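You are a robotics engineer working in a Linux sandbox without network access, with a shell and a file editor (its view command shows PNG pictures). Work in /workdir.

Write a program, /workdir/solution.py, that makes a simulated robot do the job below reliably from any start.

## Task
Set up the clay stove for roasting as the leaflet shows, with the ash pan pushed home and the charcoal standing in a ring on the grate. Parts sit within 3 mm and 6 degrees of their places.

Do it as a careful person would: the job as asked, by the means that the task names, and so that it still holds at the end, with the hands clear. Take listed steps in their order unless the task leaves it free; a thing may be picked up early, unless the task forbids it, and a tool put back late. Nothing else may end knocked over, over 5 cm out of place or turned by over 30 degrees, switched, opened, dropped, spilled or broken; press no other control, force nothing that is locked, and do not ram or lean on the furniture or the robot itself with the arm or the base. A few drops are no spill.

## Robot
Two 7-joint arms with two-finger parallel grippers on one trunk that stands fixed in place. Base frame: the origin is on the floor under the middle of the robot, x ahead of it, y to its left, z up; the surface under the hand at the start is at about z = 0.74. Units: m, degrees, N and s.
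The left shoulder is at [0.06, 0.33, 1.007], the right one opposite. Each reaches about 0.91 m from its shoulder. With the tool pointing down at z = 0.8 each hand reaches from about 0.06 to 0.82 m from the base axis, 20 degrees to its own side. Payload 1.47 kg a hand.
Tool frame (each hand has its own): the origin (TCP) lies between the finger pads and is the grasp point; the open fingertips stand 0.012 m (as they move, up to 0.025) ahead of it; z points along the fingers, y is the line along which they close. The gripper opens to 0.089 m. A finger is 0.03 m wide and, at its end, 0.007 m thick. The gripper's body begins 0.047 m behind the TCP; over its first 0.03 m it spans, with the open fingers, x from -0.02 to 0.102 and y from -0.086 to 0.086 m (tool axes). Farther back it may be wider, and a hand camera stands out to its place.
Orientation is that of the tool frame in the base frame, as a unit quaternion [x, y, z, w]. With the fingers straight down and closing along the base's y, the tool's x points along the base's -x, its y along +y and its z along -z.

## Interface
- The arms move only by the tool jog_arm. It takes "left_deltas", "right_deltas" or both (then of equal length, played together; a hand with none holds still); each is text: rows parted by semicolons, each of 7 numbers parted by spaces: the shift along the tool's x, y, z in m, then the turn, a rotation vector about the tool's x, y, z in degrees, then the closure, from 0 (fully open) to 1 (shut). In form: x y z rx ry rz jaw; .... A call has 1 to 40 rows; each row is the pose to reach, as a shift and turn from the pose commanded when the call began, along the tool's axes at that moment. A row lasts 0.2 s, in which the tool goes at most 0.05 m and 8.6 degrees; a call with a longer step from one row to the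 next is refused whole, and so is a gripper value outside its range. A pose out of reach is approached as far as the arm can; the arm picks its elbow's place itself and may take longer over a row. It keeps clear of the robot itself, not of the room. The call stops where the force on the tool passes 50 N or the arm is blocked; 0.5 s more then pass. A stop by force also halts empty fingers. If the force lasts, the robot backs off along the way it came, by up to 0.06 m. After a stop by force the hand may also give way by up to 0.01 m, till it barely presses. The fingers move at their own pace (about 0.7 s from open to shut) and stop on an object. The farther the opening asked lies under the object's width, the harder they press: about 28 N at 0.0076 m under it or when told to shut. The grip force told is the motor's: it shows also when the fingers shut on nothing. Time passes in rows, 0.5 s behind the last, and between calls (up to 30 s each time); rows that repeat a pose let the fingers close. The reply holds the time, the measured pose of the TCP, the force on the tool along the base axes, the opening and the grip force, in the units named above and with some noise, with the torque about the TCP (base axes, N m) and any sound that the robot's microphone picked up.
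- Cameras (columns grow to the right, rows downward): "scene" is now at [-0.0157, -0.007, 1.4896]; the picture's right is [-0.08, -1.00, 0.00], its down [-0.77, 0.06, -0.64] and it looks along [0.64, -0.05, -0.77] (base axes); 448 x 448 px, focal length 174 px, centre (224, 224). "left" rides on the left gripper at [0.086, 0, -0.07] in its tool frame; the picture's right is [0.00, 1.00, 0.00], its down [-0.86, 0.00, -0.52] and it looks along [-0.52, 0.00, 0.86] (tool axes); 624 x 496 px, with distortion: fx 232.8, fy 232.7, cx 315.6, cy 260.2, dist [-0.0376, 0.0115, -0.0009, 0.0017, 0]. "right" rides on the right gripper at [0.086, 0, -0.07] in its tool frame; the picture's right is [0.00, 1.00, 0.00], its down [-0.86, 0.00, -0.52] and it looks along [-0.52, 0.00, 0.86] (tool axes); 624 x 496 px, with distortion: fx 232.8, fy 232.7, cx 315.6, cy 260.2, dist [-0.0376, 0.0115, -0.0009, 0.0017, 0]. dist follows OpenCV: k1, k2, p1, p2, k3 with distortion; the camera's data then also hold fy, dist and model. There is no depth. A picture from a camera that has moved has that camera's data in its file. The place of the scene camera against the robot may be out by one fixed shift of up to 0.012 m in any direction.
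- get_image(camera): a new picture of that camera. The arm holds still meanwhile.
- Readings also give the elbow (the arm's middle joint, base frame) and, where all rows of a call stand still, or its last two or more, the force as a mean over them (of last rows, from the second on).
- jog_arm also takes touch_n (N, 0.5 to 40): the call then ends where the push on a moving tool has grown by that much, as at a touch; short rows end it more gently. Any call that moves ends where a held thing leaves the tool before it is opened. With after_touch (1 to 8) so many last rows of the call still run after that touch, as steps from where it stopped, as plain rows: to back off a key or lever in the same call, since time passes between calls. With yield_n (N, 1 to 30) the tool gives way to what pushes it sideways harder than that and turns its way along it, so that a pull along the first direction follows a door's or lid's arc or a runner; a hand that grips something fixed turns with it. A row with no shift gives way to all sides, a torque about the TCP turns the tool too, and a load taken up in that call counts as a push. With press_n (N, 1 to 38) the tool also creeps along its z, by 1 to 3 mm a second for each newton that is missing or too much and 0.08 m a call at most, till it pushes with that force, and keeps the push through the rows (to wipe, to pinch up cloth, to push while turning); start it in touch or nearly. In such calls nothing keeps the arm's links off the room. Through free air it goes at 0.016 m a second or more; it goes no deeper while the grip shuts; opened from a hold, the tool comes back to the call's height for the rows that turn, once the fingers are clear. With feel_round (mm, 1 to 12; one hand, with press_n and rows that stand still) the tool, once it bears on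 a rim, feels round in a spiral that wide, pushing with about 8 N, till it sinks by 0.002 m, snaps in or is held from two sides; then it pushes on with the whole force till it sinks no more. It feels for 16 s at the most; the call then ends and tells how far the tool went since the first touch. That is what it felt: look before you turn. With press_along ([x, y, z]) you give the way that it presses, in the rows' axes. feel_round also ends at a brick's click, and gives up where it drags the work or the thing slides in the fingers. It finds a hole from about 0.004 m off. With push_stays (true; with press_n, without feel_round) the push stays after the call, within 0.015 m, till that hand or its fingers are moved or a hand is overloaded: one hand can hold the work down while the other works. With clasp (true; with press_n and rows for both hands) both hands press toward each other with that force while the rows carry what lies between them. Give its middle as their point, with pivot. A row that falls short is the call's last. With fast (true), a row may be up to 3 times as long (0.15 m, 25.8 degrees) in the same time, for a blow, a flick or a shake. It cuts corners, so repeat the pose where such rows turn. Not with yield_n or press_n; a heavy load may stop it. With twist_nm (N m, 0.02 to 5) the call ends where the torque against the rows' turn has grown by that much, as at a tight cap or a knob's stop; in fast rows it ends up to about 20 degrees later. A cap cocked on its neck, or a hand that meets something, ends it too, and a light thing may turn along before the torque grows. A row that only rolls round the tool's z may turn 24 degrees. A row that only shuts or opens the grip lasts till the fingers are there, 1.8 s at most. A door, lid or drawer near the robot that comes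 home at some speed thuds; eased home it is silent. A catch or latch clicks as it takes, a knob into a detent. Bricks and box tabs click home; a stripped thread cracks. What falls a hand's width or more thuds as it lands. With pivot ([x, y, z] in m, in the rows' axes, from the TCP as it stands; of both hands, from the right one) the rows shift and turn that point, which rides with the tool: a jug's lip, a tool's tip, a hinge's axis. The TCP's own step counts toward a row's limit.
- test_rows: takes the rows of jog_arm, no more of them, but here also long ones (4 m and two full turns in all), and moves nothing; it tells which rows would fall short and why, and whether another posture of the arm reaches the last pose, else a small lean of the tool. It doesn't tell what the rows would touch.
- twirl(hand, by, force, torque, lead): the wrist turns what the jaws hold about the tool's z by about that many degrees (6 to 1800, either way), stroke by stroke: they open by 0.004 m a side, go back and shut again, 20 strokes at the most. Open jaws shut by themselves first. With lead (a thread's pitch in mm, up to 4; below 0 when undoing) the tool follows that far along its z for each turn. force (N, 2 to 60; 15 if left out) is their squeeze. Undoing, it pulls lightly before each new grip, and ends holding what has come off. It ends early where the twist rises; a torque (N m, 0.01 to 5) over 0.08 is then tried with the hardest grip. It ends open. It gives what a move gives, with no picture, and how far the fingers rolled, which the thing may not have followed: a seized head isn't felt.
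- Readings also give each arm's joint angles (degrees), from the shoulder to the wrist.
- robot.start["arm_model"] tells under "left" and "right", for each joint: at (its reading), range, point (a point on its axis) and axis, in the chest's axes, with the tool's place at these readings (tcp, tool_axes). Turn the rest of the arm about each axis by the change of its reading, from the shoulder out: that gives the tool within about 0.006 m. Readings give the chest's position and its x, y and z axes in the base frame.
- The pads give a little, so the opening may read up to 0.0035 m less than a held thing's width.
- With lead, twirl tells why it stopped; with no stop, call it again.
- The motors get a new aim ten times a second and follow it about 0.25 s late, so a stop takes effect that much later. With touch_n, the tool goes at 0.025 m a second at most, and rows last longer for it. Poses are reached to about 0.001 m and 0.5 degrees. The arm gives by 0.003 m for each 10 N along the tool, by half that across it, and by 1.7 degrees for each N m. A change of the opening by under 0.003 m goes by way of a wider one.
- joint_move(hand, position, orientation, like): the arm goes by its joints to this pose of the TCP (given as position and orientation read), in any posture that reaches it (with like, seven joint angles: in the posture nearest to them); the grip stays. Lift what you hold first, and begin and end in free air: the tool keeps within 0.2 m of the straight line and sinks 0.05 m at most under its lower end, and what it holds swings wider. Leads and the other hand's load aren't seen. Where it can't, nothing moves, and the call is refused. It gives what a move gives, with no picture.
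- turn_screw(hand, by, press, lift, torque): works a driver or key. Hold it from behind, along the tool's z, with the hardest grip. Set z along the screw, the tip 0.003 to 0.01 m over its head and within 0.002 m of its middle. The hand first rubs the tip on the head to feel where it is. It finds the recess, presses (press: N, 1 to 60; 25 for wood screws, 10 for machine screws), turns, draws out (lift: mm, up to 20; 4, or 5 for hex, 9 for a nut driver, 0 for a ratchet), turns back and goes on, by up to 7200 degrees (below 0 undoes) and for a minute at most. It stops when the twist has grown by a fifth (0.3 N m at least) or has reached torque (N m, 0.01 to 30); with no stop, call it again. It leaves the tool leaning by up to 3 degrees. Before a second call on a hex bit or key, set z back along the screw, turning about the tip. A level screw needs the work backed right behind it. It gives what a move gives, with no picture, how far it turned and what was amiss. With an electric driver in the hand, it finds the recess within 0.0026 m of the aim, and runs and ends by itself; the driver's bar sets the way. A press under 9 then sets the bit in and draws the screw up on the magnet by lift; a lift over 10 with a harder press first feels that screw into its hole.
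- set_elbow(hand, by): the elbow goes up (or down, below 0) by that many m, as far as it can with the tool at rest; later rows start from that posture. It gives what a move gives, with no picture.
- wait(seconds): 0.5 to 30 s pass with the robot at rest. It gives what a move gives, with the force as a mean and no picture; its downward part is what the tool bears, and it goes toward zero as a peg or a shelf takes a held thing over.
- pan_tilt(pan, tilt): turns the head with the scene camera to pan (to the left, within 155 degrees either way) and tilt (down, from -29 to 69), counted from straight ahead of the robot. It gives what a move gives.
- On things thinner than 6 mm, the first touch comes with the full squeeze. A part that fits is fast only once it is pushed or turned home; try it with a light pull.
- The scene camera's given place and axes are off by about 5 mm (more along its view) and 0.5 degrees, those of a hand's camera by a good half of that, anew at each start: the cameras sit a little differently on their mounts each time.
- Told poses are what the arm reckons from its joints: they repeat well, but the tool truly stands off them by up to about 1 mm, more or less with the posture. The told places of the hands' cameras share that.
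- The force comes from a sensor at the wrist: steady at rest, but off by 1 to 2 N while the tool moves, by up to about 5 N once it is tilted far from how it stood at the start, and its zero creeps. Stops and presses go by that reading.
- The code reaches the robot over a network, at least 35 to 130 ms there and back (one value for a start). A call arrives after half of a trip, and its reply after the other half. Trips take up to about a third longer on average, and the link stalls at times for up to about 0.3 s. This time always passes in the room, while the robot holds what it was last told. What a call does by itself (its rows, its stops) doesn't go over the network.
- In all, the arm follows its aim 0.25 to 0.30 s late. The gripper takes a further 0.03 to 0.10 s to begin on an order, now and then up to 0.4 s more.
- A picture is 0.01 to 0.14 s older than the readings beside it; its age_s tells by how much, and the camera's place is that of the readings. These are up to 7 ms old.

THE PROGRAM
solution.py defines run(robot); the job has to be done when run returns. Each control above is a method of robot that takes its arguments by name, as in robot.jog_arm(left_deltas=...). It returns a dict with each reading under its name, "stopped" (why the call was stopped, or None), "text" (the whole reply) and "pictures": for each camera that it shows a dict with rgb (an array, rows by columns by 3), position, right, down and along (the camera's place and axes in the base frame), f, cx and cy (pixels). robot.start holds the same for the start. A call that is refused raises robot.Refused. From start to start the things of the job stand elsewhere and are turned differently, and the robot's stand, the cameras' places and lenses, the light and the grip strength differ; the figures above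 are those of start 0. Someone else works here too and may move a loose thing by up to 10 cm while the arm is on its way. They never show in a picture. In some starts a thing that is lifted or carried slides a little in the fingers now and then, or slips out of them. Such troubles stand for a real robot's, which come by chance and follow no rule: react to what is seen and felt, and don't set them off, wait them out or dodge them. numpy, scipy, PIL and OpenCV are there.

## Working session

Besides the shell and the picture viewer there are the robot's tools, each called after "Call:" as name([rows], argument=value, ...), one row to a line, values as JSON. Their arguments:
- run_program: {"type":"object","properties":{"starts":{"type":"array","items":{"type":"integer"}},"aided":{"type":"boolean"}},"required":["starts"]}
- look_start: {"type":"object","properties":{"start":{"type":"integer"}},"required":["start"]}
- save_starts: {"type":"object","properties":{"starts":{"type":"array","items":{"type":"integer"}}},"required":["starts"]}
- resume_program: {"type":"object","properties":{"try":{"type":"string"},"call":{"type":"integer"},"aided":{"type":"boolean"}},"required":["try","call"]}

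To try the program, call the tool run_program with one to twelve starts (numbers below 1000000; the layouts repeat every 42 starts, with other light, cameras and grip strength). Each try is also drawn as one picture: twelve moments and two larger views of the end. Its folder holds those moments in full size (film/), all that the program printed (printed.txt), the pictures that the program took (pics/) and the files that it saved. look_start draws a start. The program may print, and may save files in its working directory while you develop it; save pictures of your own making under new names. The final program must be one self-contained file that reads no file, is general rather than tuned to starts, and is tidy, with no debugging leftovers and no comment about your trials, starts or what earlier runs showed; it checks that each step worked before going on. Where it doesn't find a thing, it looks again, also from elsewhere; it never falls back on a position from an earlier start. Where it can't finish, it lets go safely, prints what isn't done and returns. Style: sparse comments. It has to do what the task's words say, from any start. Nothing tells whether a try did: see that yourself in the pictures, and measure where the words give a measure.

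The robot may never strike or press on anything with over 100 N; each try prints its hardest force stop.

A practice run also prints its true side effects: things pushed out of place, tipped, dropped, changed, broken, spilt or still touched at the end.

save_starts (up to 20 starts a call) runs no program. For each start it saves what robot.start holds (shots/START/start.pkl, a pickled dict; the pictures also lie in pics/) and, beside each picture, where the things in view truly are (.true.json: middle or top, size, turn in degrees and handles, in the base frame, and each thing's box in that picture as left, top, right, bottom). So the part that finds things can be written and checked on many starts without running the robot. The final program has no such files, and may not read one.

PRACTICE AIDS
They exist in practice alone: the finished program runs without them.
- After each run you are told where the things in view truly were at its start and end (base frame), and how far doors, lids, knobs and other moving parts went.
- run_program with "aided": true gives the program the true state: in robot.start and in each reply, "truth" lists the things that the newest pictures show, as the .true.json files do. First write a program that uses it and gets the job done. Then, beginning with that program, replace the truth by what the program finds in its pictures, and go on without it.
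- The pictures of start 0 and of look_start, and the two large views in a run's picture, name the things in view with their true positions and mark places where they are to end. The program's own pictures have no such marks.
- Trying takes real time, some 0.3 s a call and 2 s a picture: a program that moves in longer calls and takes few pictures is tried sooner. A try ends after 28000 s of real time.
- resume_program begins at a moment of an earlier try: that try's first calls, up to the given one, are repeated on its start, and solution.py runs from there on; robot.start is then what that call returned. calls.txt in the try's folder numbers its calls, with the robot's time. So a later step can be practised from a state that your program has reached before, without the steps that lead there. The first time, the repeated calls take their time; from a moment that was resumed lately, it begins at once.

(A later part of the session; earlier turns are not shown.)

```bash
cd /workdir; mkdir -p tools; cat > tools/truth.py <<'E'
import json,pickle,os
def truth(n):
    out={}
    for c in ['scene','left','right']:
        d=json.load(open(f'/workdir/shots/{n}/pics/000_{c}.true.json'))
        for t in d['things']:
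            out[(t['name'],tuple(t['centre']))]=t
    return list(out.values())
def start(n): return pickle.load(open(f'/workdir/shots/{n}/start.pkl','rb'))
E
python3 - <<'E'
import sys; sys.path.insert(0,'tools')
from truth import *
for n in range(42):
    T=truth(n); s=start(n)
    print(n, s['left_position'], s['right_position'])
    by={}
    for t in T: by.setdefault(t['name'],[]).append(t)
    for k,v in by.items():
        print('   ',k,len(v),v[0]['size'],' '.join(f"({t['centre'][0]:.3f},{t['centre'][1]:.3f},{t['foot_top_z'][0]:.3f},{t['yaw']:.0f}{'' if t['tilt']==0 else ' T'+str(t['tilt'])})" for t in v))
E
```

```text
0 [0.3649, 0.1429, 1.104] [0.365, -0.1412, 1.1345]
    clay stove 1 [0.198, 0.198, 0.162] (0.625,-0.083,0.740,-90)
    ash pan 1 [0.056, 0.178, 0.026] (0.670,0.133,0.745,-93)
    clay grate 1 [0.128, 0.128, 0.034] (0.694,0.260,0.745,-93)
    charcoal briquette 6 [0.031, 0.036, 0.055] (0.612,0.450,0.740,40) (0.573,0.318,0.745,68) (0.778,0.013,0.740,-94) (0.446,0.376,0.740,-178) (0.541,0.193,0.745,104) (0.489,-0.078,0.740,-168)
    pot rest 3 [0.025, 0.025, 0.024] (0.363,-0.346,0.740,41) (0.592,-0.253,0.740,-171) (0.438,-0.311,0.740,-159)
    round grill 1 [0.196, 0.196, 0.028] (0.635,-0.423,0.745,63)
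    charcoal tray 1 [0.26, 0.34, 0.014] (0.604,0.219,0.740,-93)
1 [0.4452, 0.1277, 1.0595] [0.3545, -0.1659, 1.1379]
    clay stove 1 [0.198, 0.198, 0.162] (0.739,-0.052,0.740,-165)
    ash pan 1 [0.056, 0.178, 0.026] (0.691,0.142,0.745,-90)
    clay grate 1 [0.128, 0.128, 0.034] (0.710,0.270,0.745,-90)
    charcoal briquette 6 [0.031, 0.036, 0.055] (0.591,0.247,0.745,-140) (0.475,0.061,0.740,17) (0.409,0.366,0.740,123) (0.544,0.423,0.740,45) (0.440,-0.106,0.740,-155) (0.398,0.072,0.740,121)
    pot rest 3 [0.025, 0.025, 0.024] (0.525,-0.202,0.740,-175) (0.409,-0.180,0.740,40) (0.473,-0.609,0.740,178)
    round grill 1 [0.196, 0.196, 0.028] (0.640,-0.470,0.745,-23)
    charcoal tray 1 [0.26, 0.34, 0.014] (0.622,0.225,0.740,-90)
2 [0.3585, 0.1578, 1.1152] [0.4206, -0.1939, 1.045]
    clay stove 1 [0.198, 0.198, 0.162] (0.655,-0.006,0.740,-17)
    ash pan 1 [0.056, 0.178, 0.026] (0.848,-0.010,0.740,16)
    clay grate 1 [0.128, 0.128, 0.034] (0.719,0.335,0.745,-87)
    charcoal briquette 6 [0.031, 0.036, 0.055] (0.531,0.168,0.745,79) (0.614,0.214,0.745,-51) (0.498,0.472,0.740,-82) (0.413,0.223,0.740,168) (0.533,0.235,0.745,48) (0.471,0.289,0.740,-177)
    pot rest 3 [0.025, 0.025, 0.024] (0.491,-0.147,0.740,-109) (0.522,-0.337,0.745,111) (0.659,-0.228,0.740,-123)
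    round grill 1 [0.196, 0.196, 0.028] (0.713,-0.371,0.745,-88)
    grill tray 1 [0.26, 0.34, 0.014] (0.668,-0.372,0.740,-88)
3 [0.4278, 0.1763, 1.0553] [0.4198, -0.1957, 1.0722]
    clay stove 1 [0.198, 0.198, 0.162] (0.651,-0.039,0.740,91)
    ash pan 1 [0.056, 0.178, 0.026] (0.678,0.141,0.745,-90)
    clay grate 1 [0.128, 0.128, 0.034] (0.697,0.269,0.745,-90)
    charcoal briquette 6 [0.031, 0.036, 0.055] (0.503,0.441,0.740,-95) (0.670,0.439,0.740,-139) (0.501,0.051,0.740,126) (0.548,0.270,0.745,93) (0.548,0.184,0.745,-40) (0.462,-0.069,0.740,-104)
    pot rest 3 [0.025, 0.025, 0.024] (0.681,-0.257,0.740,-151) (0.556,-0.256,0.740,-28) (0.606,-0.605,0.740,25)
    round grill 1 [0.196, 0.196, 0.028] (0.667,-0.425,0.745,-90)
    charcoal tray 1 [0.26, 0.34, 0.014] (0.609,0.224,0.740,-90)
    grill tray 1 [0.26, 0.34, 0.014] (0.622,-0.425,0.740,-90)
4 [0.4495, 0.1107, 1.0572] [0.4005, -0.2317, 1.0826]
    clay stove 1 [0.198, 0.198, 0.162] (0.613,-0.131,0.740,-90)
    ash pan 1 [0.056, 0.178, 0.026] (0.717,0.197,0.745,-87)
    clay grate 1 [0.128, 0.128, 0.034] (0.639,0.323,0.745,-67)
    charcoal briquette 6 [0.031, 0.036, 0.055] (0.395,0.364,0.740,-49) (0.845,-0.006,0.740,43) (0.484,0.059,0.740,25) (0.582,0.080,0.740,160) (0.505,0.331,0.745,-72) (0.416,0.079,0.740,119)
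    pot rest 3 [0.025, 0.025, 0.024] (0.676,-0.286,0.744,-127 T11) (0.425,-0.169,0.740,-73) (0.371,-0.321,0.740,-179)
    round grill 1 [0.196, 0.196, 0.028] (0.641,-0.382,0.745,1)
    charcoal tray 1 [0.26, 0.34, 0.014] (0.644,0.276,0.740,-87)
5 [0.4665, 0.4268, 1.0941] [0.4628, -0.0128, 1.0438]
    clay stove 1 [0.198, 0.198, 0.162] (0.609,0.307,0.740,-178)
    ash pan 1 [0.056, 0.178, 0.026] (0.732,0.546,0.745,-90)
    clay grate 1 [0.128, 0.128, 0.034] (0.750,0.674,0.745,-90)
    charcoal briquette 5 [0.031, 0.036, 0.055] (0.590,0.458,0.740,88) (0.537,0.531,0.745,-139) (0.457,0.371,0.740,71) (0.571,0.682,0.745,10) (0.384,0.387,0.740,-115)
    pot rest 3 [0.025, 0.025, 0.024] (0.471,-0.076,0.745,-107) (0.420,0.213,0.740,-71) (0.470,0.097,0.745,-96)
    round grill 1 [0.196, 0.196, 0.028] (0.636,-0.014,0.745,-9)
    grill tray 1 [0.26, 0.34, 0.014] (0.604,-0.018,0.740,-92)
    charcoal tray 1 [0.26, 0.34, 0.014] (0.662,0.628,0.740,-90)
6 [0.4068, 0.2211, 1.0951] [0.3717, -0.1239, 1.1142]
    clay stove 1 [0.198, 0.198, 0.162] (0.651,-0.057,0.740,5)
    ash pan 1 [0.056, 0.178, 0.026] (0.776,0.159,0.740,-104)
    clay grate 1 [0.128, 0.128, 0.034] (0.652,0.354,0.745,116)
    charcoal briquette 6 [0.031, 0.036, 0.055] (0.329,0.341,0.740,-115) (0.342,0.242,0.740,110) (0.471,0.160,0.740,17) (0.473,0.534,0.740,91) (0.613,0.111,0.740,19) (0.545,0.162,0.740,46)
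    pot rest 3 [0.025, 0.025, 0.024] (0.354,-0.160,0.740,40) (0.396,-0.211,0.740,37) (0.505,-0.138,0.740,157)
    round grill 1 [0.196, 0.196, 0.028] (0.667,-0.325,0.745,-90)
    charcoal tray 1 [0.26, 0.34, 0.014] (0.622,0.326,0.740,-90)
7 [0.4028, 0.228, 1.0833] [0.4309, -0.1687, 1.056]
    clay stove 1 [0.198, 0.198, 0.162] (0.629,0.021,0.740,1)
    ash pan 1 [0.056, 0.178, 0.026] (0.735,0.227,0.745,-83)
    clay grate 1 [0.128, 0.128, 0.034] (0.738,0.356,0.745,-83)
    charcoal briquette 6 [0.031, 0.036, 0.055] (0.629,0.357,0.745,25) (0.456,-0.007,0.740,148) (0.556,0.510,0.740,-150) (0.359,0.165,0.740,-147) (0.337,0.264,0.740,179) (0.398,0.089,0.740,-86)
    pot rest 3 [0.025, 0.025, 0.024] (0.388,-0.070,0.740,148) (0.741,-0.139,0.740,-174) (0.533,-0.159,0.740,81)
    round grill 1 [0.196, 0.196, 0.028] (0.655,-0.317,0.745,-90)
    grill tray 1 [0.26, 0.34, 0.014] (0.622,-0.325,0.740,-90)
    charcoal tray 1 [0.26, 0.34, 0.014] (0.656,0.301,0.740,-83)
8 [0.4317, 0.1662, 1.0709] [0.3665, -0.1386, 1.142]
    clay stove 1 [0.198, 0.198, 0.162] (0.547,0.044,0.740,-58)
    ash pan 1 [0.056, 0.178, 0.026] (0.876,0.127,0.740,-59)
    clay grate 1 [0.128, 0.128, 0.034] (0.774,0.349,0.745,39)
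    charcoal briquette 6 [0.031, 0.036, 0.055] (0.439,0.282,0.740,121) (0.430,0.385,0.740,-127) (0.609,0.442,0.745,-166) (0.551,0.420,0.745,122) (0.747,0.152,0.740,172) (0.564,0.225,0.740,58)
    pot rest 3 [0.025, 0.025, 0.024] (0.650,-0.457,0.740,7) (0.740,-0.102,0.740,127) (0.414,-0.182,0.740,-70)
    round grill 1 [0.196, 0.196, 0.028] (0.696,-0.258,0.745,2)
9 [0.3951, 0.2415, 1.0604] [0.3788, -0.1002, 1.1131]
    clay stove 1 [0.198, 0.198, 0.162] (0.709,0.044,0.740,100)
    ash pan 1 [0.056, 0.178, 0.026] (0.691,0.242,0.745,-90)
    clay grate 1 [0.128, 0.128, 0.034] (0.622,0.355,0.745,-85)
    charcoal briquette 6 [0.031, 0.036, 0.055] (0.612,0.489,0.740,9) (0.359,0.310,0.740,-175) (0.503,0.240,0.745,-62) (0.458,0.162,0.740,-78) (0.550,0.156,0.740,150) (0.469,0.097,0.740,107)
    pot rest 3 [0.025, 0.025, 0.024] (0.502,-0.160,0.740,34) (0.499,-0.354,0.745,136) (0.582,-0.164,0.740,-79)
    round grill 1 [0.196, 0.196, 0.028] (0.636,-0.354,0.745,-88)
    charcoal tray 1 [0.26, 0.34, 0.014] (0.622,0.325,0.740,-90)
10 [0.4211, 0.2706, 1.0901] [0.3862, -0.0666, 1.1325]
    clay stove 1 [0.198, 0.198, 0.162] (0.500,0.050,0.740,-7)
    ash pan 1 [0.056, 0.178, 0.026] (0.708,0.271,0.745,-94)
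    clay grate 1 [0.128, 0.128, 0.034] (0.710,0.407,0.745,31)
    charcoal briquette 6 [0.031, 0.036, 0.055] (0.588,0.576,0.740,69) (0.561,0.453,0.745,-36) (0.411,0.277,0.740,89) (0.508,0.358,0.745,96) (0.330,0.297,0.740,-114) (0.403,0.422,0.740,15)
    pot rest 2 [0.025, 0.025, 0.024] (0.341,0.021,0.740,14) (0.374,-0.143,0.740,-105)
    round grill 1 [0.196, 0.196, 0.028] (0.582,-0.299,0.745,-20)
    charcoal tray 1 [0.26, 0.34, 0.014] (0.646,0.359,0.740,-94)
11 [0.4088, 0.2174, 1.076] [0.374, -0.1179, 1.1302]
    clay stove 1 [0.198, 0.198, 0.162] (0.647,0.065,0.740,23)
    ash pan 1 [0.056, 0.178, 0.026] (0.713,0.365,0.745,-95)
    clay grate 1 [0.128, 0.128, 0.034] (0.742,0.491,0.745,-95)
    charcoal briquette 6 [0.031, 0.036, 0.055] (0.584,0.439,0.745,37) (0.583,0.362,0.745,-16) (0.419,0.607,0.740,-100) (0.573,0.263,0.740,178) (0.440,0.231,0.740,112) (0.420,-0.026,0.740,34)
    pot rest 3 [0.025, 0.025, 0.024] (0.572,-0.377,0.740,163) (0.378,-0.113,0.740,163) (0.524,-0.430,0.740,-34)
    round grill 1 [0.196, 0.196, 0.028] (0.680,-0.212,0.745,-179)
12 [0.3807, 0.0898, 1.101] [0.4012, -0.2303, 1.0871]
    clay stove 1 [0.198, 0.198, 0.162] (0.627,-0.100,0.740,-90)
    ash pan 1 [0.056, 0.178, 0.026] (0.624,0.053,0.740,-98)
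    clay grate 1 [0.128, 0.128, 0.034] (0.711,0.234,0.745,73)
    charcoal briquette 6 [0.031, 0.036, 0.055] (0.578,0.286,0.745,77) (0.433,-0.100,0.740,94) (0.413,0.049,0.740,-106) (0.357,0.230,0.740,-36) (0.625,0.437,0.740,42) (0.389,-0.158,0.740,64)
    pot rest 3 [0.025, 0.025, 0.024] (0.445,-0.536,0.745,-11) (0.495,-0.542,0.745,160) (0.507,-0.262,0.740,-28)
    round grill 1 [0.196, 0.196, 0.028] (0.669,-0.415,0.745,89)
13 [0.3573, 0.1606, 1.1367] [0.3704, -0.1277, 1.1335]
    clay stove 1 [0.198, 0.198, 0.162] (0.567,-0.053,0.740,-180)
    ash pan 1 [0.056, 0.178, 0.026] (0.800,-0.009,0.740,104)
    clay grate 1 [0.128, 0.128, 0.034] (0.738,0.317,0.745,180)
    charcoal briquette 6 [0.031, 0.036, 0.055] (0.577,0.283,0.745,-133) (0.844,0.465,0.740,-66) (0.802,0.092,0.740,28) (0.567,0.373,0.745,-52) (0.459,0.122,0.740,78) (0.602,0.096,0.740,-31)
    pot rest 3 [0.025, 0.025, 0.024] (0.670,-0.183,0.740,-81) (0.555,-0.394,0.745,87) (0.450,-0.329,0.740,41)
    round grill 1 [0.196, 0.196, 0.028] (0.701,-0.367,0.745,-92)
14 [0.3708, 0.1257, 1.1096] [0.4061, -0.222, 1.0962]
    clay stove 1 [0.198, 0.198, 0.162] (0.569,-0.020,0.740,-54)
    ash pan 1 [0.056, 0.178, 0.026] (0.691,0.192,0.745,-90)
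    clay grate 1 [0.128, 0.128, 0.034] (0.707,0.339,0.745,-150)
    charcoal briquette 5 [0.031, 0.036, 0.055] (0.319,0.222,0.740,-38) (0.573,0.353,0.745,-41) (0.608,0.462,0.740,6) (0.496,0.182,0.745,68) (0.518,0.252,0.745,-106)
    pot rest 3 [0.025, 0.025, 0.024] (0.681,-0.508,0.745,-136) (0.403,-0.356,0.740,109) (0.537,-0.235,0.745,-139)
    round grill 1 [0.196, 0.196, 0.028] (0.644,-0.355,0.745,88)
    grill tray 1 [0.26, 0.34, 0.014] (0.622,-0.375,0.740,0)
15 [0.3571, 0.2943, 1.1242] [0.3876, -0.0547, 1.1082]
    clay stove 1 [0.198, 0.198, 0.162] (0.736,0.170,0.740,82)
    ash pan 1 [0.056, 0.178, 0.026] (0.530,0.044,0.740,-9)
    clay grate 1 [0.128, 0.128, 0.034] (0.710,0.470,0.745,-90)
    charcoal briquette 6 [0.031, 0.036, 0.055] (0.362,0.368,0.740,-71) (0.329,0.442,0.740,69) (0.745,0.362,0.745,27) (0.612,0.333,0.745,9) (0.405,0.307,0.740,144) (0.550,0.279,0.740,31)
    pot rest 3 [0.025, 0.025, 0.024] (0.444,0.112,0.740,-115) (0.374,0.015,0.740,43) (0.340,-0.256,0.740,158)
    round grill 1 [0.196, 0.196, 0.028] (0.636,-0.186,0.745,11)
16 [0.4303, 0.3493, 1.0765] [0.3766, -0.108, 1.1067]
    clay stove 1 [0.198, 0.198, 0.162] (0.671,0.052,0.740,-174)
    ash pan 1 [0.056, 0.178, 0.026] (0.691,0.342,0.745,-90)
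    clay grate 1 [0.128, 0.128, 0.034] (0.710,0.470,0.745,-90)
    charcoal briquette 6 [0.031, 0.036, 0.055] (0.401,0.361,0.740,3) (0.579,0.606,0.740,80) (0.577,0.205,0.740,-151) (0.628,0.266,0.740,99) (0.315,0.332,0.740,160) (0.427,0.121,0.740,127)
    pot rest 3 [0.025, 0.025, 0.024] (0.474,0.187,0.740,102) (0.440,-0.017,0.740,44) (0.513,-0.063,0.740,-37)
    round grill 1 [0.196, 0.196, 0.028] (0.634,-0.256,0.745,-86)
    charcoal tray 1 [0.26, 0.34, 0.014] (0.622,0.425,0.740,-90)
    grill tray 1 [0.26, 0.34, 0.014] (0.589,-0.260,0.740,-86)
17 [0.3745, 0.1156, 1.0919] [0.4128, -0.2088, 1.0648]
    clay stove 1 [0.198, 0.198, 0.162] (0.473,-0.085,0.740,84)
    ash pan 1 [0.056, 0.178, 0.026] (0.741,0.192,0.745,-90)
    clay grate 1 [0.128, 0.128, 0.034] (0.740,0.326,0.745,-27)
    charcoal briquette 6 [0.031, 0.036, 0.055] (0.629,0.109,0.740,130) (0.482,0.361,0.740,-91) (0.830,0.060,0.740,-54) (0.684,0.501,0.740,-73) (0.369,0.143,0.740,75) (0.465,0.087,0.740,168)
    pot rest 3 [0.025, 0.025, 0.024] (0.431,-0.401,0.740,150) (0.596,-0.566,0.740,33) (0.442,-0.270,0.740,163)
    round grill 1 [0.196, 0.196, 0.028] (0.702,-0.372,0.745,110)
    grill tray 1 [0.26, 0.34, 0.014] (0.672,-0.375,0.740,-90)
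18 [0.4309, 0.1687, 1.0767] [0.3461, -0.1828, 1.1465]
    clay stove 1 [0.198, 0.198, 0.162] (0.574,-0.082,0.740,84)
    ash pan 1 [0.056, 0.178, 0.026] (0.619,0.184,0.745,-98)
    clay grate 1 [0.128, 0.128, 0.034] (0.733,0.325,0.745,-177)
    charcoal briquette 6 [0.031, 0.036, 0.055] (0.678,0.457,0.740,-78) (0.408,0.004,0.740,-143) (0.811,0.001,0.740,64) (0.494,0.068,0.740,94) (0.361,0.135,0.740,111) (0.721,-0.026,0.740,160)
    pot rest 3 [0.025, 0.025, 0.024] (0.334,-0.272,0.740,-14) (0.372,-0.090,0.740,-60) (0.454,-0.231,0.740,9)
    round grill 1 [0.196, 0.196, 0.028] (0.620,-0.391,0.745,115)
    charcoal tray 1 [0.26, 0.34, 0.014] (0.638,0.266,0.740,-88)
19 [0.3788, 0.0987, 1.0964] [0.3881, -0.2511, 1.0922]
    clay stove 1 [0.198, 0.198, 0.162] (0.666,-0.052,0.740,12)
    ash pan 1 [0.056, 0.178, 0.026] (0.750,0.186,0.745,76)
    clay grate 1 [0.128, 0.128, 0.034] (0.774,0.327,0.745,-89)
    charcoal briquette 6 [0.031, 0.036, 0.055] (0.615,0.105,0.740,36) (0.608,0.364,0.745,114) (0.451,0.378,0.740,-110) (0.495,-0.007,0.740,94) (0.596,0.499,0.740,86) (0.553,0.247,0.745,173)
    pot rest 3 [0.025, 0.025, 0.024] (0.426,-0.099,0.740,-132) (0.420,-0.278,0.740,3) (0.578,-0.431,0.745,115)
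    round grill 1 [0.196, 0.196, 0.028] (0.717,-0.375,0.745,-90)
20 [0.4013, 0.2307, 1.0906] [0.3697, -0.1286, 1.1011]
    clay stove 1 [0.198, 0.198, 0.162] (0.699,0.098,0.740,77)
    ash pan 1 [0.056, 0.178, 0.026] (0.691,0.292,0.745,-90)
    clay grate 1 [0.128, 0.128, 0.034] (0.690,0.422,0.745,175)
    charcoal briquette 6 [0.031, 0.036, 0.055] (0.504,0.192,0.740,138) (0.413,0.037,0.740,-78) (0.435,0.199,0.740,18) (0.401,0.285,0.740,-137) (0.309,0.344,0.740,-108) (0.624,0.540,0.740,42)
    pot rest 3 [0.025, 0.025, 0.024] (0.348,-0.220,0.740,39) (0.704,-0.114,0.740,-79) (0.539,-0.469,0.740,52)
    round grill 1 [0.196, 0.196, 0.028] (0.667,-0.275,0.745,-90)
    charcoal tray 1 [0.26, 0.34, 0.014] (0.622,0.375,0.740,-90)
21 [0.3921, 0.2447, 1.0585] [0.4507, -0.1051, 1.0536]
    clay stove 1 [0.198, 0.198, 0.162] (0.624,0.009,0.740,-91)
    ash pan 1 [0.056, 0.178, 0.026] (0.691,0.242,0.745,-90)
    clay grate 1 [0.128, 0.128, 0.034] (0.710,0.370,0.745,-90)
    charcoal briquette 6 [0.031, 0.036, 0.055] (0.579,0.538,0.740,86) (0.813,0.096,0.740,14) (0.693,0.490,0.740,-122) (0.547,0.310,0.745,-179) (0.506,0.536,0.740,-178) (0.467,0.103,0.740,-129)
    pot rest 3 [0.025, 0.025, 0.024] (0.624,-0.144,0.740,-17) (0.531,-0.135,0.740,-118) (0.464,-0.492,0.740,23)
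    round grill 1 [0.196, 0.196, 0.028] (0.645,-0.308,0.745,-90)
    charcoal tray 1 [0.26, 0.34, 0.014] (0.622,0.325,0.740,-90)
    grill tray 1 [0.26, 0.34, 0.014] (0.600,-0.309,0.740,-90)
22 [0.4157, 0.2041, 1.0727] [0.4316, -0.1663, 1.0747]
    clay stove 1 [0.198, 0.198, 0.162] (0.693,0.119,0.740,165)
    ash pan 1 [0.056, 0.178, 0.026] (0.741,0.342,0.745,-90)
    clay grate 1 [0.128, 0.128, 0.034] (0.633,0.481,0.745,-116)
    charcoal briquette 6 [0.031, 0.036, 0.055] (0.526,0.146,0.740,-180) (0.451,0.557,0.740,160) (0.419,0.284,0.740,-147) (0.419,0.350,0.740,14) (0.462,0.139,0.740,34) (0.409,0.414,0.740,2)
    pot rest 3 [0.025, 0.025, 0.024] (0.446,-0.179,0.740,178) (0.436,-0.056,0.740,-133) (0.390,-0.218,0.740,173)
    round grill 1 [0.196, 0.196, 0.028] (0.717,-0.225,0.745,-90)
    grill tray 1 [0.26, 0.34, 0.014] (0.672,-0.225,0.740,-90)
23 [0.395, 0.241, 1.1083] [0.4344, -0.16, 1.0591]
    clay stove 1 [0.198, 0.198, 0.162] (0.619,0.100,0.740,-93)
    ash pan 1 [0.056, 0.178, 0.026] (0.691,0.342,0.745,-90)
    clay grate 1 [0.128, 0.128, 0.034] (0.679,0.480,0.745,17)
    charcoal briquette 6 [0.031, 0.036, 0.055] (0.537,0.259,0.740,9) (0.605,0.615,0.740,-9) (0.527,0.417,0.745,106) (0.613,0.245,0.740,-99) (0.367,0.164,0.740,-63) (0.391,0.463,0.740,-147)
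    pot rest 3 [0.025, 0.025, 0.024] (0.682,-0.060,0.740,-5) (0.477,-0.020,0.740,-173) (0.379,-0.159,0.740,-151)
    round grill 1 [0.196, 0.196, 0.028] (0.667,-0.225,0.745,-90)
    grill tray 1 [0.26, 0.34, 0.014] (0.622,-0.225,0.740,-90)
24 [0.3683, 0.1337, 1.0763] [0.4346, -0.233, 1.1212]
    clay stove 1 [0.198, 0.198, 0.162] (0.409,-0.039,0.740,-22)
    ash pan 1 [0.056, 0.178, 0.026] (0.884,0.065,0.740,77)
    clay grate 1 [0.128, 0.128, 0.034] (0.764,0.255,0.745,82)
    charcoal briquette 6 [0.031, 0.036, 0.055] (0.580,0.217,0.745,133) (0.698,-0.060,0.740,95) (0.472,0.285,0.740,60) (0.644,0.122,0.740,-96) (0.678,0.481,0.740,43) (0.744,0.364,0.745,-46)
    pot rest 3 [0.025, 0.025, 0.024] (0.631,-0.085,0.740,141) (0.804,-0.164,0.740,-46) (0.543,-0.214,0.740,54)
    round grill 1 [0.196, 0.196, 0.028] (0.690,-0.388,0.745,-93)
25 [0.4203, 0.193, 1.0847] [0.3796, -0.0954, 1.0813]
    clay stove 1 [0.198, 0.198, 0.162] (0.560,0.042,0.740,-95)
    ash pan 1 [0.056, 0.178, 0.026] (0.419,0.367,0.740,-178)
    clay grate 1 [0.128, 0.128, 0.034] (0.716,0.437,0.745,133)
    charcoal briquette 5 [0.031, 0.036, 0.055] (0.331,0.413,0.740,38) (0.471,0.573,0.740,5) (0.562,0.432,0.745,-75) (0.624,0.625,0.740,85) (0.435,0.194,0.740,99)
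    pot rest 3 [0.025, 0.025, 0.024] (0.476,-0.413,0.740,-132) (0.765,-0.147,0.745,138) (0.341,-0.197,0.740,-155)
    round grill 1 [0.196, 0.196, 0.028] (0.626,-0.203,0.745,-88)
    grill tray 1 [0.26, 0.34, 0.014] (0.622,-0.225,0.740,-90)
26 [0.3836, 0.078, 1.1366] [0.4024, -0.2274, 1.0789]
    clay stove 1 [0.198, 0.198, 0.162] (0.446,-0.093,0.740,-86)
    ash pan 1 [0.056, 0.178, 0.026] (0.845,0.035,0.740,95)
    clay grate 1 [0.128, 0.128, 0.034] (0.679,0.279,0.745,24)
    charcoal briquette 6 [0.031, 0.036, 0.055] (0.609,-0.015,0.740,-144) (0.662,0.126,0.745,47) (0.404,0.209,0.740,44) (0.577,0.410,0.740,100) (0.524,0.120,0.745,-128) (0.795,-0.127,0.740,-57)
    pot rest 3 [0.025, 0.025, 0.024] (0.614,-0.186,0.740,48) (0.678,-0.219,0.740,102) (0.637,-0.282,0.740,15)
    round grill 1 [0.196, 0.196, 0.028] (0.547,-0.493,0.745,-135)
27 [0.4007, 0.231, 1.0619] [0.3666, -0.1374, 1.0993]
    clay stove 1 [0.198, 0.198, 0.162] (0.615,0.038,0.740,-92)
    ash pan 1 [0.056, 0.178, 0.026] (0.696,0.222,0.745,-90)
    clay grate 1 [0.128, 0.128, 0.034] (0.715,0.350,0.745,-90)
    charcoal briquette 6 [0.031, 0.036, 0.055] (0.366,0.357,0.740,175) (0.510,0.245,0.745,-45) (0.808,-0.011,0.740,38) (0.654,0.538,0.740,-127) (0.403,0.206,0.740,63) (0.440,0.538,0.740,157)
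    pot rest 3 [0.025, 0.025, 0.024] (0.336,-0.234,0.740,-63) (0.629,-0.157,0.740,167) (0.434,-0.046,0.740,96)
    round grill 1 [0.196, 0.196, 0.028] (0.555,-0.361,0.745,96)
    charcoal tray 1 [0.26, 0.34, 0.014] (0.627,0.305,0.740,-90)
28 [0.3839, 0.2586, 1.1125] [0.4379, -0.1496, 1.0635]
    clay stove 1 [0.198, 0.198, 0.162] (0.634,0.076,0.740,-92)
    ash pan 1 [0.056, 0.178, 0.026] (0.723,0.322,0.745,-92)
    clay grate 1 [0.128, 0.128, 0.034] (0.747,0.449,0.745,-92)
    charcoal briquette 6 [0.031, 0.036, 0.055] (0.399,0.312,0.740,-151) (0.418,0.225,0.740,101) (0.597,0.212,0.740,-98) (0.639,0.422,0.745,154) (0.552,0.334,0.745,-54) (0.441,0.167,0.740,122)
    pot rest 3 [0.025, 0.025, 0.024] (0.621,-0.107,0.740,-85) (0.335,-0.235,0.740,149) (0.439,-0.104,0.740,143)
    round grill 1 [0.196, 0.196, 0.028] (0.667,-0.275,0.745,-90)
    grill tray 1 [0.26, 0.34, 0.014] (0.622,-0.275,0.740,-90)
29 [0.358, 0.2935, 1.0879] [0.3823, -0.0841, 1.1425]
    clay stove 1 [0.198, 0.198, 0.162] (0.625,0.094,0.740,171)
    ash pan 1 [0.056, 0.178, 0.026] (0.695,0.284,0.745,-91)
    clay grate 1 [0.128, 0.128, 0.034] (0.716,0.412,0.745,-91)
    charcoal briquette 6 [0.031, 0.036, 0.055] (0.541,0.393,0.745,87) (0.431,0.080,0.740,60) (0.844,0.151,0.740,176) (0.497,0.596,0.740,-35) (0.362,0.244,0.740,1) (0.435,-0.021,0.740,-130)
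    pot rest 3 [0.025, 0.025, 0.024] (0.412,-0.135,0.740,-134) (0.719,-0.118,0.740,-101) (0.342,-0.327,0.740,-64)
    round grill 1 [0.196, 0.196, 0.028] (0.603,-0.283,0.745,173)
    charcoal tray 1 [0.26, 0.34, 0.014] (0.627,0.368,0.740,-91)
30 [0.3958, 0.2398, 1.0553] [0.4503, -0.1072, 1.0535]
    clay stove 1 [0.198, 0.198, 0.162] (0.627,0.000,0.740,-90)
    ash pan 1 [0.056, 0.178, 0.026] (0.625,0.252,0.745,91)
    clay grate 1 [0.128, 0.128, 0.034] (0.695,0.373,0.745,180)
    charcoal briquette 5 [0.031, 0.036, 0.055] (0.495,0.543,0.740,86) (0.516,0.155,0.740,-26) (0.551,0.403,0.745,-158) (0.494,0.327,0.745,-62) (0.664,0.149,0.740,-82)
    pot rest 3 [0.025, 0.025, 0.024] (0.705,-0.154,0.740,71) (0.537,-0.145,0.740,116) (0.406,-0.187,0.740,118)
    round grill 1 [0.196, 0.196, 0.028] (0.639,-0.371,0.745,-99)
    charcoal tray 1 [0.26, 0.34, 0.014] (0.622,0.325,0.740,-90)
    grill tray 1 [0.26, 0.34, 0.014] (0.595,-0.364,0.740,-99)
31 [0.378, 0.1028, 1.1039] [0.3991, -0.2337, 1.0565]
    clay stove 1 [0.198, 0.198, 0.162] (0.654,-0.075,0.740,2)
    ash pan 1 [0.056, 0.178, 0.026] (0.699,0.123,0.745,-88)
    clay grate 1 [0.128, 0.128, 0.034] (0.713,0.252,0.745,-88)
    charcoal briquette 6 [0.031, 0.036, 0.055] (0.495,0.249,0.745,69) (0.670,0.427,0.740,52) (0.573,0.282,0.745,-69) (0.481,-0.051,0.740,69) (0.307,0.222,0.740,96) (0.478,0.170,0.745,171)
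    pot rest 3 [0.025, 0.025, 0.024] (0.494,-0.257,0.740,63) (0.560,-0.602,0.740,-132) (0.366,-0.442,0.740,-100)
    round grill 1 [0.196, 0.196, 0.028] (0.654,-0.419,0.745,66)
    grill tray 1 [0.26, 0.34, 0.014] (0.622,-0.425,0.740,-90)
    charcoal tray 1 [0.26, 0.34, 0.014] (0.627,0.203,0.740,-88)
32 [0.3638, 0.1446, 1.1312] [0.3681, -0.1337, 1.1487]
    clay stove 1 [0.198, 0.198, 0.162] (0.634,-0.057,0.740,-90)
    ash pan 1 [0.056, 0.178, 0.026] (0.691,0.242,0.745,-90)
    clay grate 1 [0.128, 0.128, 0.034] (0.710,0.370,0.745,-90)
    charcoal briquette 6 [0.031, 0.036, 0.055] (0.660,0.178,0.740,-91) (0.541,0.162,0.740,139) (0.430,-0.097,0.740,-79) (0.545,0.252,0.745,-147) (0.476,0.238,0.745,-9) (0.845,0.019,0.740,-148)
    pot rest 3 [0.025, 0.025, 0.024] (0.367,0.089,0.740,-99) (0.520,-0.223,0.745,42) (0.462,-0.227,0.745,158)
    round grill 1 [0.196, 0.196, 0.028] (0.661,-0.311,0.745,-89)
33 [0.3438, 0.31, 1.1499] [0.4618, -0.0261, 1.1121]
    clay stove 1 [0.198, 0.198, 0.162] (0.559,0.107,0.740,-2)
    ash pan 1 [0.056, 0.178, 0.026] (0.691,0.292,0.745,-90)
    clay grate 1 [0.128, 0.128, 0.034] (0.710,0.420,0.745,-90)
    charcoal briquette 6 [0.031, 0.036, 0.055] (0.491,0.364,0.745,-117) (0.478,0.299,0.745,130) (0.765,0.104,0.740,128) (0.743,0.554,0.740,120) (0.348,0.069,0.740,-110) (0.773,0.194,0.740,-176)
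    pot rest 3 [0.025, 0.025, 0.024] (0.467,-0.051,0.740,-163) (0.346,-0.029,0.740,161) (0.341,-0.156,0.740,178)
    round grill 1 [0.196, 0.196, 0.028] (0.617,-0.222,0.745,-169)
34 [0.3684, 0.1318, 1.1029] [0.4177, -0.1994, 1.0637]
    clay stove 1 [0.198, 0.198, 0.162] (0.732,-0.056,0.740,-170)
    ash pan 1 [0.056, 0.178, 0.026] (0.728,0.192,0.745,-79)
    clay grate 1 [0.128, 0.128, 0.034] (0.723,0.321,0.745,-79)
    charcoal briquette 6 [0.031, 0.036, 0.055] (0.579,0.212,0.745,155) (0.378,0.119,0.740,-44) (0.431,-0.182,0.740,-139) (0.567,0.298,0.745,-131) (0.548,0.056,0.740,46) (0.386,-0.086,0.740,-159)
    pot rest 3 [0.025, 0.025, 0.024] (0.635,-0.231,0.740,29) (0.475,-0.122,0.740,16) (0.562,-0.283,0.740,74)
    round grill 1 [0.196, 0.196, 0.028] (0.576,-0.437,0.745,14)
    grill tray 1 [0.26, 0.34, 0.014] (0.622,-0.425,0.740,-90)
35 [0.3438, 0.1877, 1.1292] [0.3727, -0.1197, 1.1328]
    clay stove 1 [0.198, 0.198, 0.162] (0.493,0.062,0.740,2)
    ash pan 1 [0.056, 0.178, 0.026] (0.773,0.046,0.740,-106)
    clay grate 1 [0.128, 0.128, 0.034] (0.719,0.405,0.745,-85)
    charcoal briquette 6 [0.031, 0.036, 0.055] (0.537,0.436,0.745,-11) (0.615,0.393,0.745,74) (0.416,0.453,0.740,101) (0.415,0.347,0.740,-70) (0.781,0.306,0.745,124) (0.373,0.278,0.740,68)
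    pot rest 3 [0.025, 0.025, 0.024] (0.560,-0.169,0.740,-112) (0.649,-0.106,0.740,-78) (0.504,-0.099,0.740,116)
    round grill 1 [0.196, 0.196, 0.028] (0.651,-0.354,0.745,-95)
36 [0.3808, 0.0928, 1.0956] [0.4244, -0.1844, 1.0737]
    clay stove 1 [0.198, 0.198, 0.162] (0.649,-0.136,0.740,-13)
    ash pan 1 [0.056, 0.178, 0.026] (0.691,0.142,0.745,-90)
    clay grate 1 [0.128, 0.128, 0.034] (0.710,0.270,0.745,-90)
    charcoal briquette 6 [0.031, 0.036, 0.055] (0.718,0.430,0.740,-110) (0.397,0.109,0.740,-10) (0.484,0.202,0.745,-104) (0.579,0.232,0.745,-142) (0.525,0.052,0.740,155) (0.286,0.133,0.740,24)
    pot rest 3 [0.025, 0.025, 0.024] (0.344,-0.325,0.740,28) (0.443,-0.570,0.740,57) (0.410,-0.331,0.740,150)
    round grill 1 [0.196, 0.196, 0.028] (0.649,-0.401,0.745,69)
    charcoal tray 1 [0.26, 0.34, 0.014] (0.622,0.225,0.740,-90)
37 [0.3575, 0.5981, 1.0948] [0.3536, -0.1678, 1.0914]
    clay stove 1 [0.198, 0.198, 0.162] (0.703,-0.029,0.740,-86)
    ash pan 1 [0.056, 0.178, 0.026] (0.760,0.171,0.745,-95)
    clay grate 1 [0.128, 0.128, 0.034] (0.791,0.296,0.745,-95)
    charcoal briquette 6 [0.031, 0.036, 0.055] (0.675,0.447,0.740,-58) (0.458,0.045,0.740,45) (0.564,0.315,0.745,-139) (0.636,0.341,0.745,23) (0.428,0.364,0.740,154) (0.428,-0.059,0.740,91)
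    pot rest 3 [0.025, 0.025, 0.024] (0.495,-0.415,0.746,-134) (0.567,-0.365,0.745,-36) (0.482,-0.171,0.740,-1)
    round grill 1 [0.196, 0.196, 0.028] (0.708,-0.380,0.745,-89)
38 [0.3704, 0.1268, 1.0757] [0.4057, -0.2224, 1.0786]
    clay stove 1 [0.198, 0.198, 0.162] (0.756,-0.043,0.740,83)
    ash pan 1 [0.056, 0.178, 0.026] (0.698,0.138,0.745,-86)
    clay grate 1 [0.128, 0.128, 0.034] (0.710,0.270,0.745,-90)
    charcoal briquette 6 [0.031, 0.036, 0.055] (0.434,0.059,0.740,177) (0.406,0.134,0.740,-64) (0.557,0.410,0.740,-114) (0.563,0.208,0.745,99) (0.581,-0.033,0.740,166) (0.443,-0.245,0.740,37)
    pot rest 3 [0.025, 0.025, 0.024] (0.458,0.011,0.740,-3) (0.441,-0.089,0.740,-116) (0.380,-0.460,0.740,71)
    round grill 1 [0.196, 0.196, 0.028] (0.664,-0.437,0.745,-90)
    charcoal tray 1 [0.26, 0.34, 0.014] (0.622,0.225,0.740,-90)
39 [0.3557, 0.1627, 1.1392] [0.3751, -0.1125, 1.0978]
    clay stove 1 [0.198, 0.198, 0.162] (0.665,0.064,0.740,-176)
    ash pan 1 [0.056, 0.178, 0.026] (0.691,0.242,0.745,-90)
    clay grate 1 [0.128, 0.128, 0.034] (0.710,0.370,0.745,-90)
    charcoal briquette 6 [0.031, 0.036, 0.055] (0.588,0.339,0.745,86) (0.497,0.226,0.745,40) (0.469,0.107,0.740,114) (0.398,0.225,0.740,108) (0.664,0.509,0.740,-81) (0.376,0.340,0.740,177)
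    pot rest 3 [0.025, 0.025, 0.024] (0.452,0.013,0.740,-103) (0.349,-0.365,0.740,49) (0.519,-0.007,0.740,-144)
    round grill 1 [0.196, 0.196, 0.028] (0.634,-0.338,0.745,-7)
40 [0.4063, 0.2217, 1.052] [0.3585, -0.1587, 1.1451]
    clay stove 1 [0.198, 0.198, 0.162] (0.651,0.017,0.740,-95)
    ash pan 1 [0.056, 0.178, 0.026] (0.741,0.192,0.745,-90)
    clay grate 1 [0.128, 0.128, 0.034] (0.637,0.321,0.745,7)
    charcoal briquette 6 [0.031, 0.036, 0.055] (0.452,0.345,0.740,-138) (0.404,0.077,0.740,-9) (0.822,-0.088,0.740,36) (0.696,0.452,0.740,32) (0.504,0.072,0.740,148) (0.439,-0.137,0.740,164)
    pot rest 3 [0.025, 0.025, 0.024] (0.432,-0.308,0.740,151) (0.711,-0.126,0.740,-84) (0.571,-0.561,0.740,-95)
    round grill 1 [0.196, 0.196, 0.028] (0.717,-0.375,0.745,-90)
    charcoal tray 1 [0.26, 0.34, 0.014] (0.672,0.275,0.740,-90)
41 [0.4126, 0.2096, 1.0738] [0.3718, -0.1209, 1.0914]
    clay stove 1 [0.198, 0.198, 0.162] (0.614,0.050,0.740,-94)
    ash pan 1 [0.056, 0.178, 0.026] (0.823,0.107,0.740,162)
    clay grate 1 [0.128, 0.128, 0.034] (0.728,0.379,0.745,-15)
    charcoal briquette 6 [0.031, 0.036, 0.055] (0.634,0.607,0.740,-156) (0.446,0.221,0.740,-116) (0.457,-0.038,0.740,-178) (0.600,0.255,0.745,148) (0.460,0.082,0.740,-39) (0.466,0.373,0.740,64)
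    pot rest 3 [0.025, 0.025, 0.024] (0.691,-0.112,0.740,95) (0.509,-0.270,0.745,53) (0.534,-0.124,0.740,-127)
    round grill 1 [0.196, 0.196, 0.028] (0.704,-0.295,0.745,-91)
```

```bash
cd /workdir; mkdir -p v; python3 - <<'E'
import sys; sys.path.insert(0,'tools')
from truth import *
import cv2, numpy as np
ims=[]
for n in [0,1,2,3,5,8,24,13]:
    s=start(n)
    im=s['pictures']['scene']['rgb'][110:300,90:390]
    ims.append(cv2.resize(im,None,fx=2.5,fy=2.5,interpolation=cv2.INTER_CUBIC))
cv2.imwrite('v/a.png',np.vstack([np.hstack(ims[i:i+2]) for i in range(0,8,2)])[:,:,::-1])
s=start(0)
cv2.imwrite('v/b.png',cv2.resize(s['pictures']['right']['rgb'][::-1,::-1],None,fx=2.5,fy=2.5,interpolation=cv2.INTER_CUBIC)[:,:,::-1])
E
```

```text
(no output)
```

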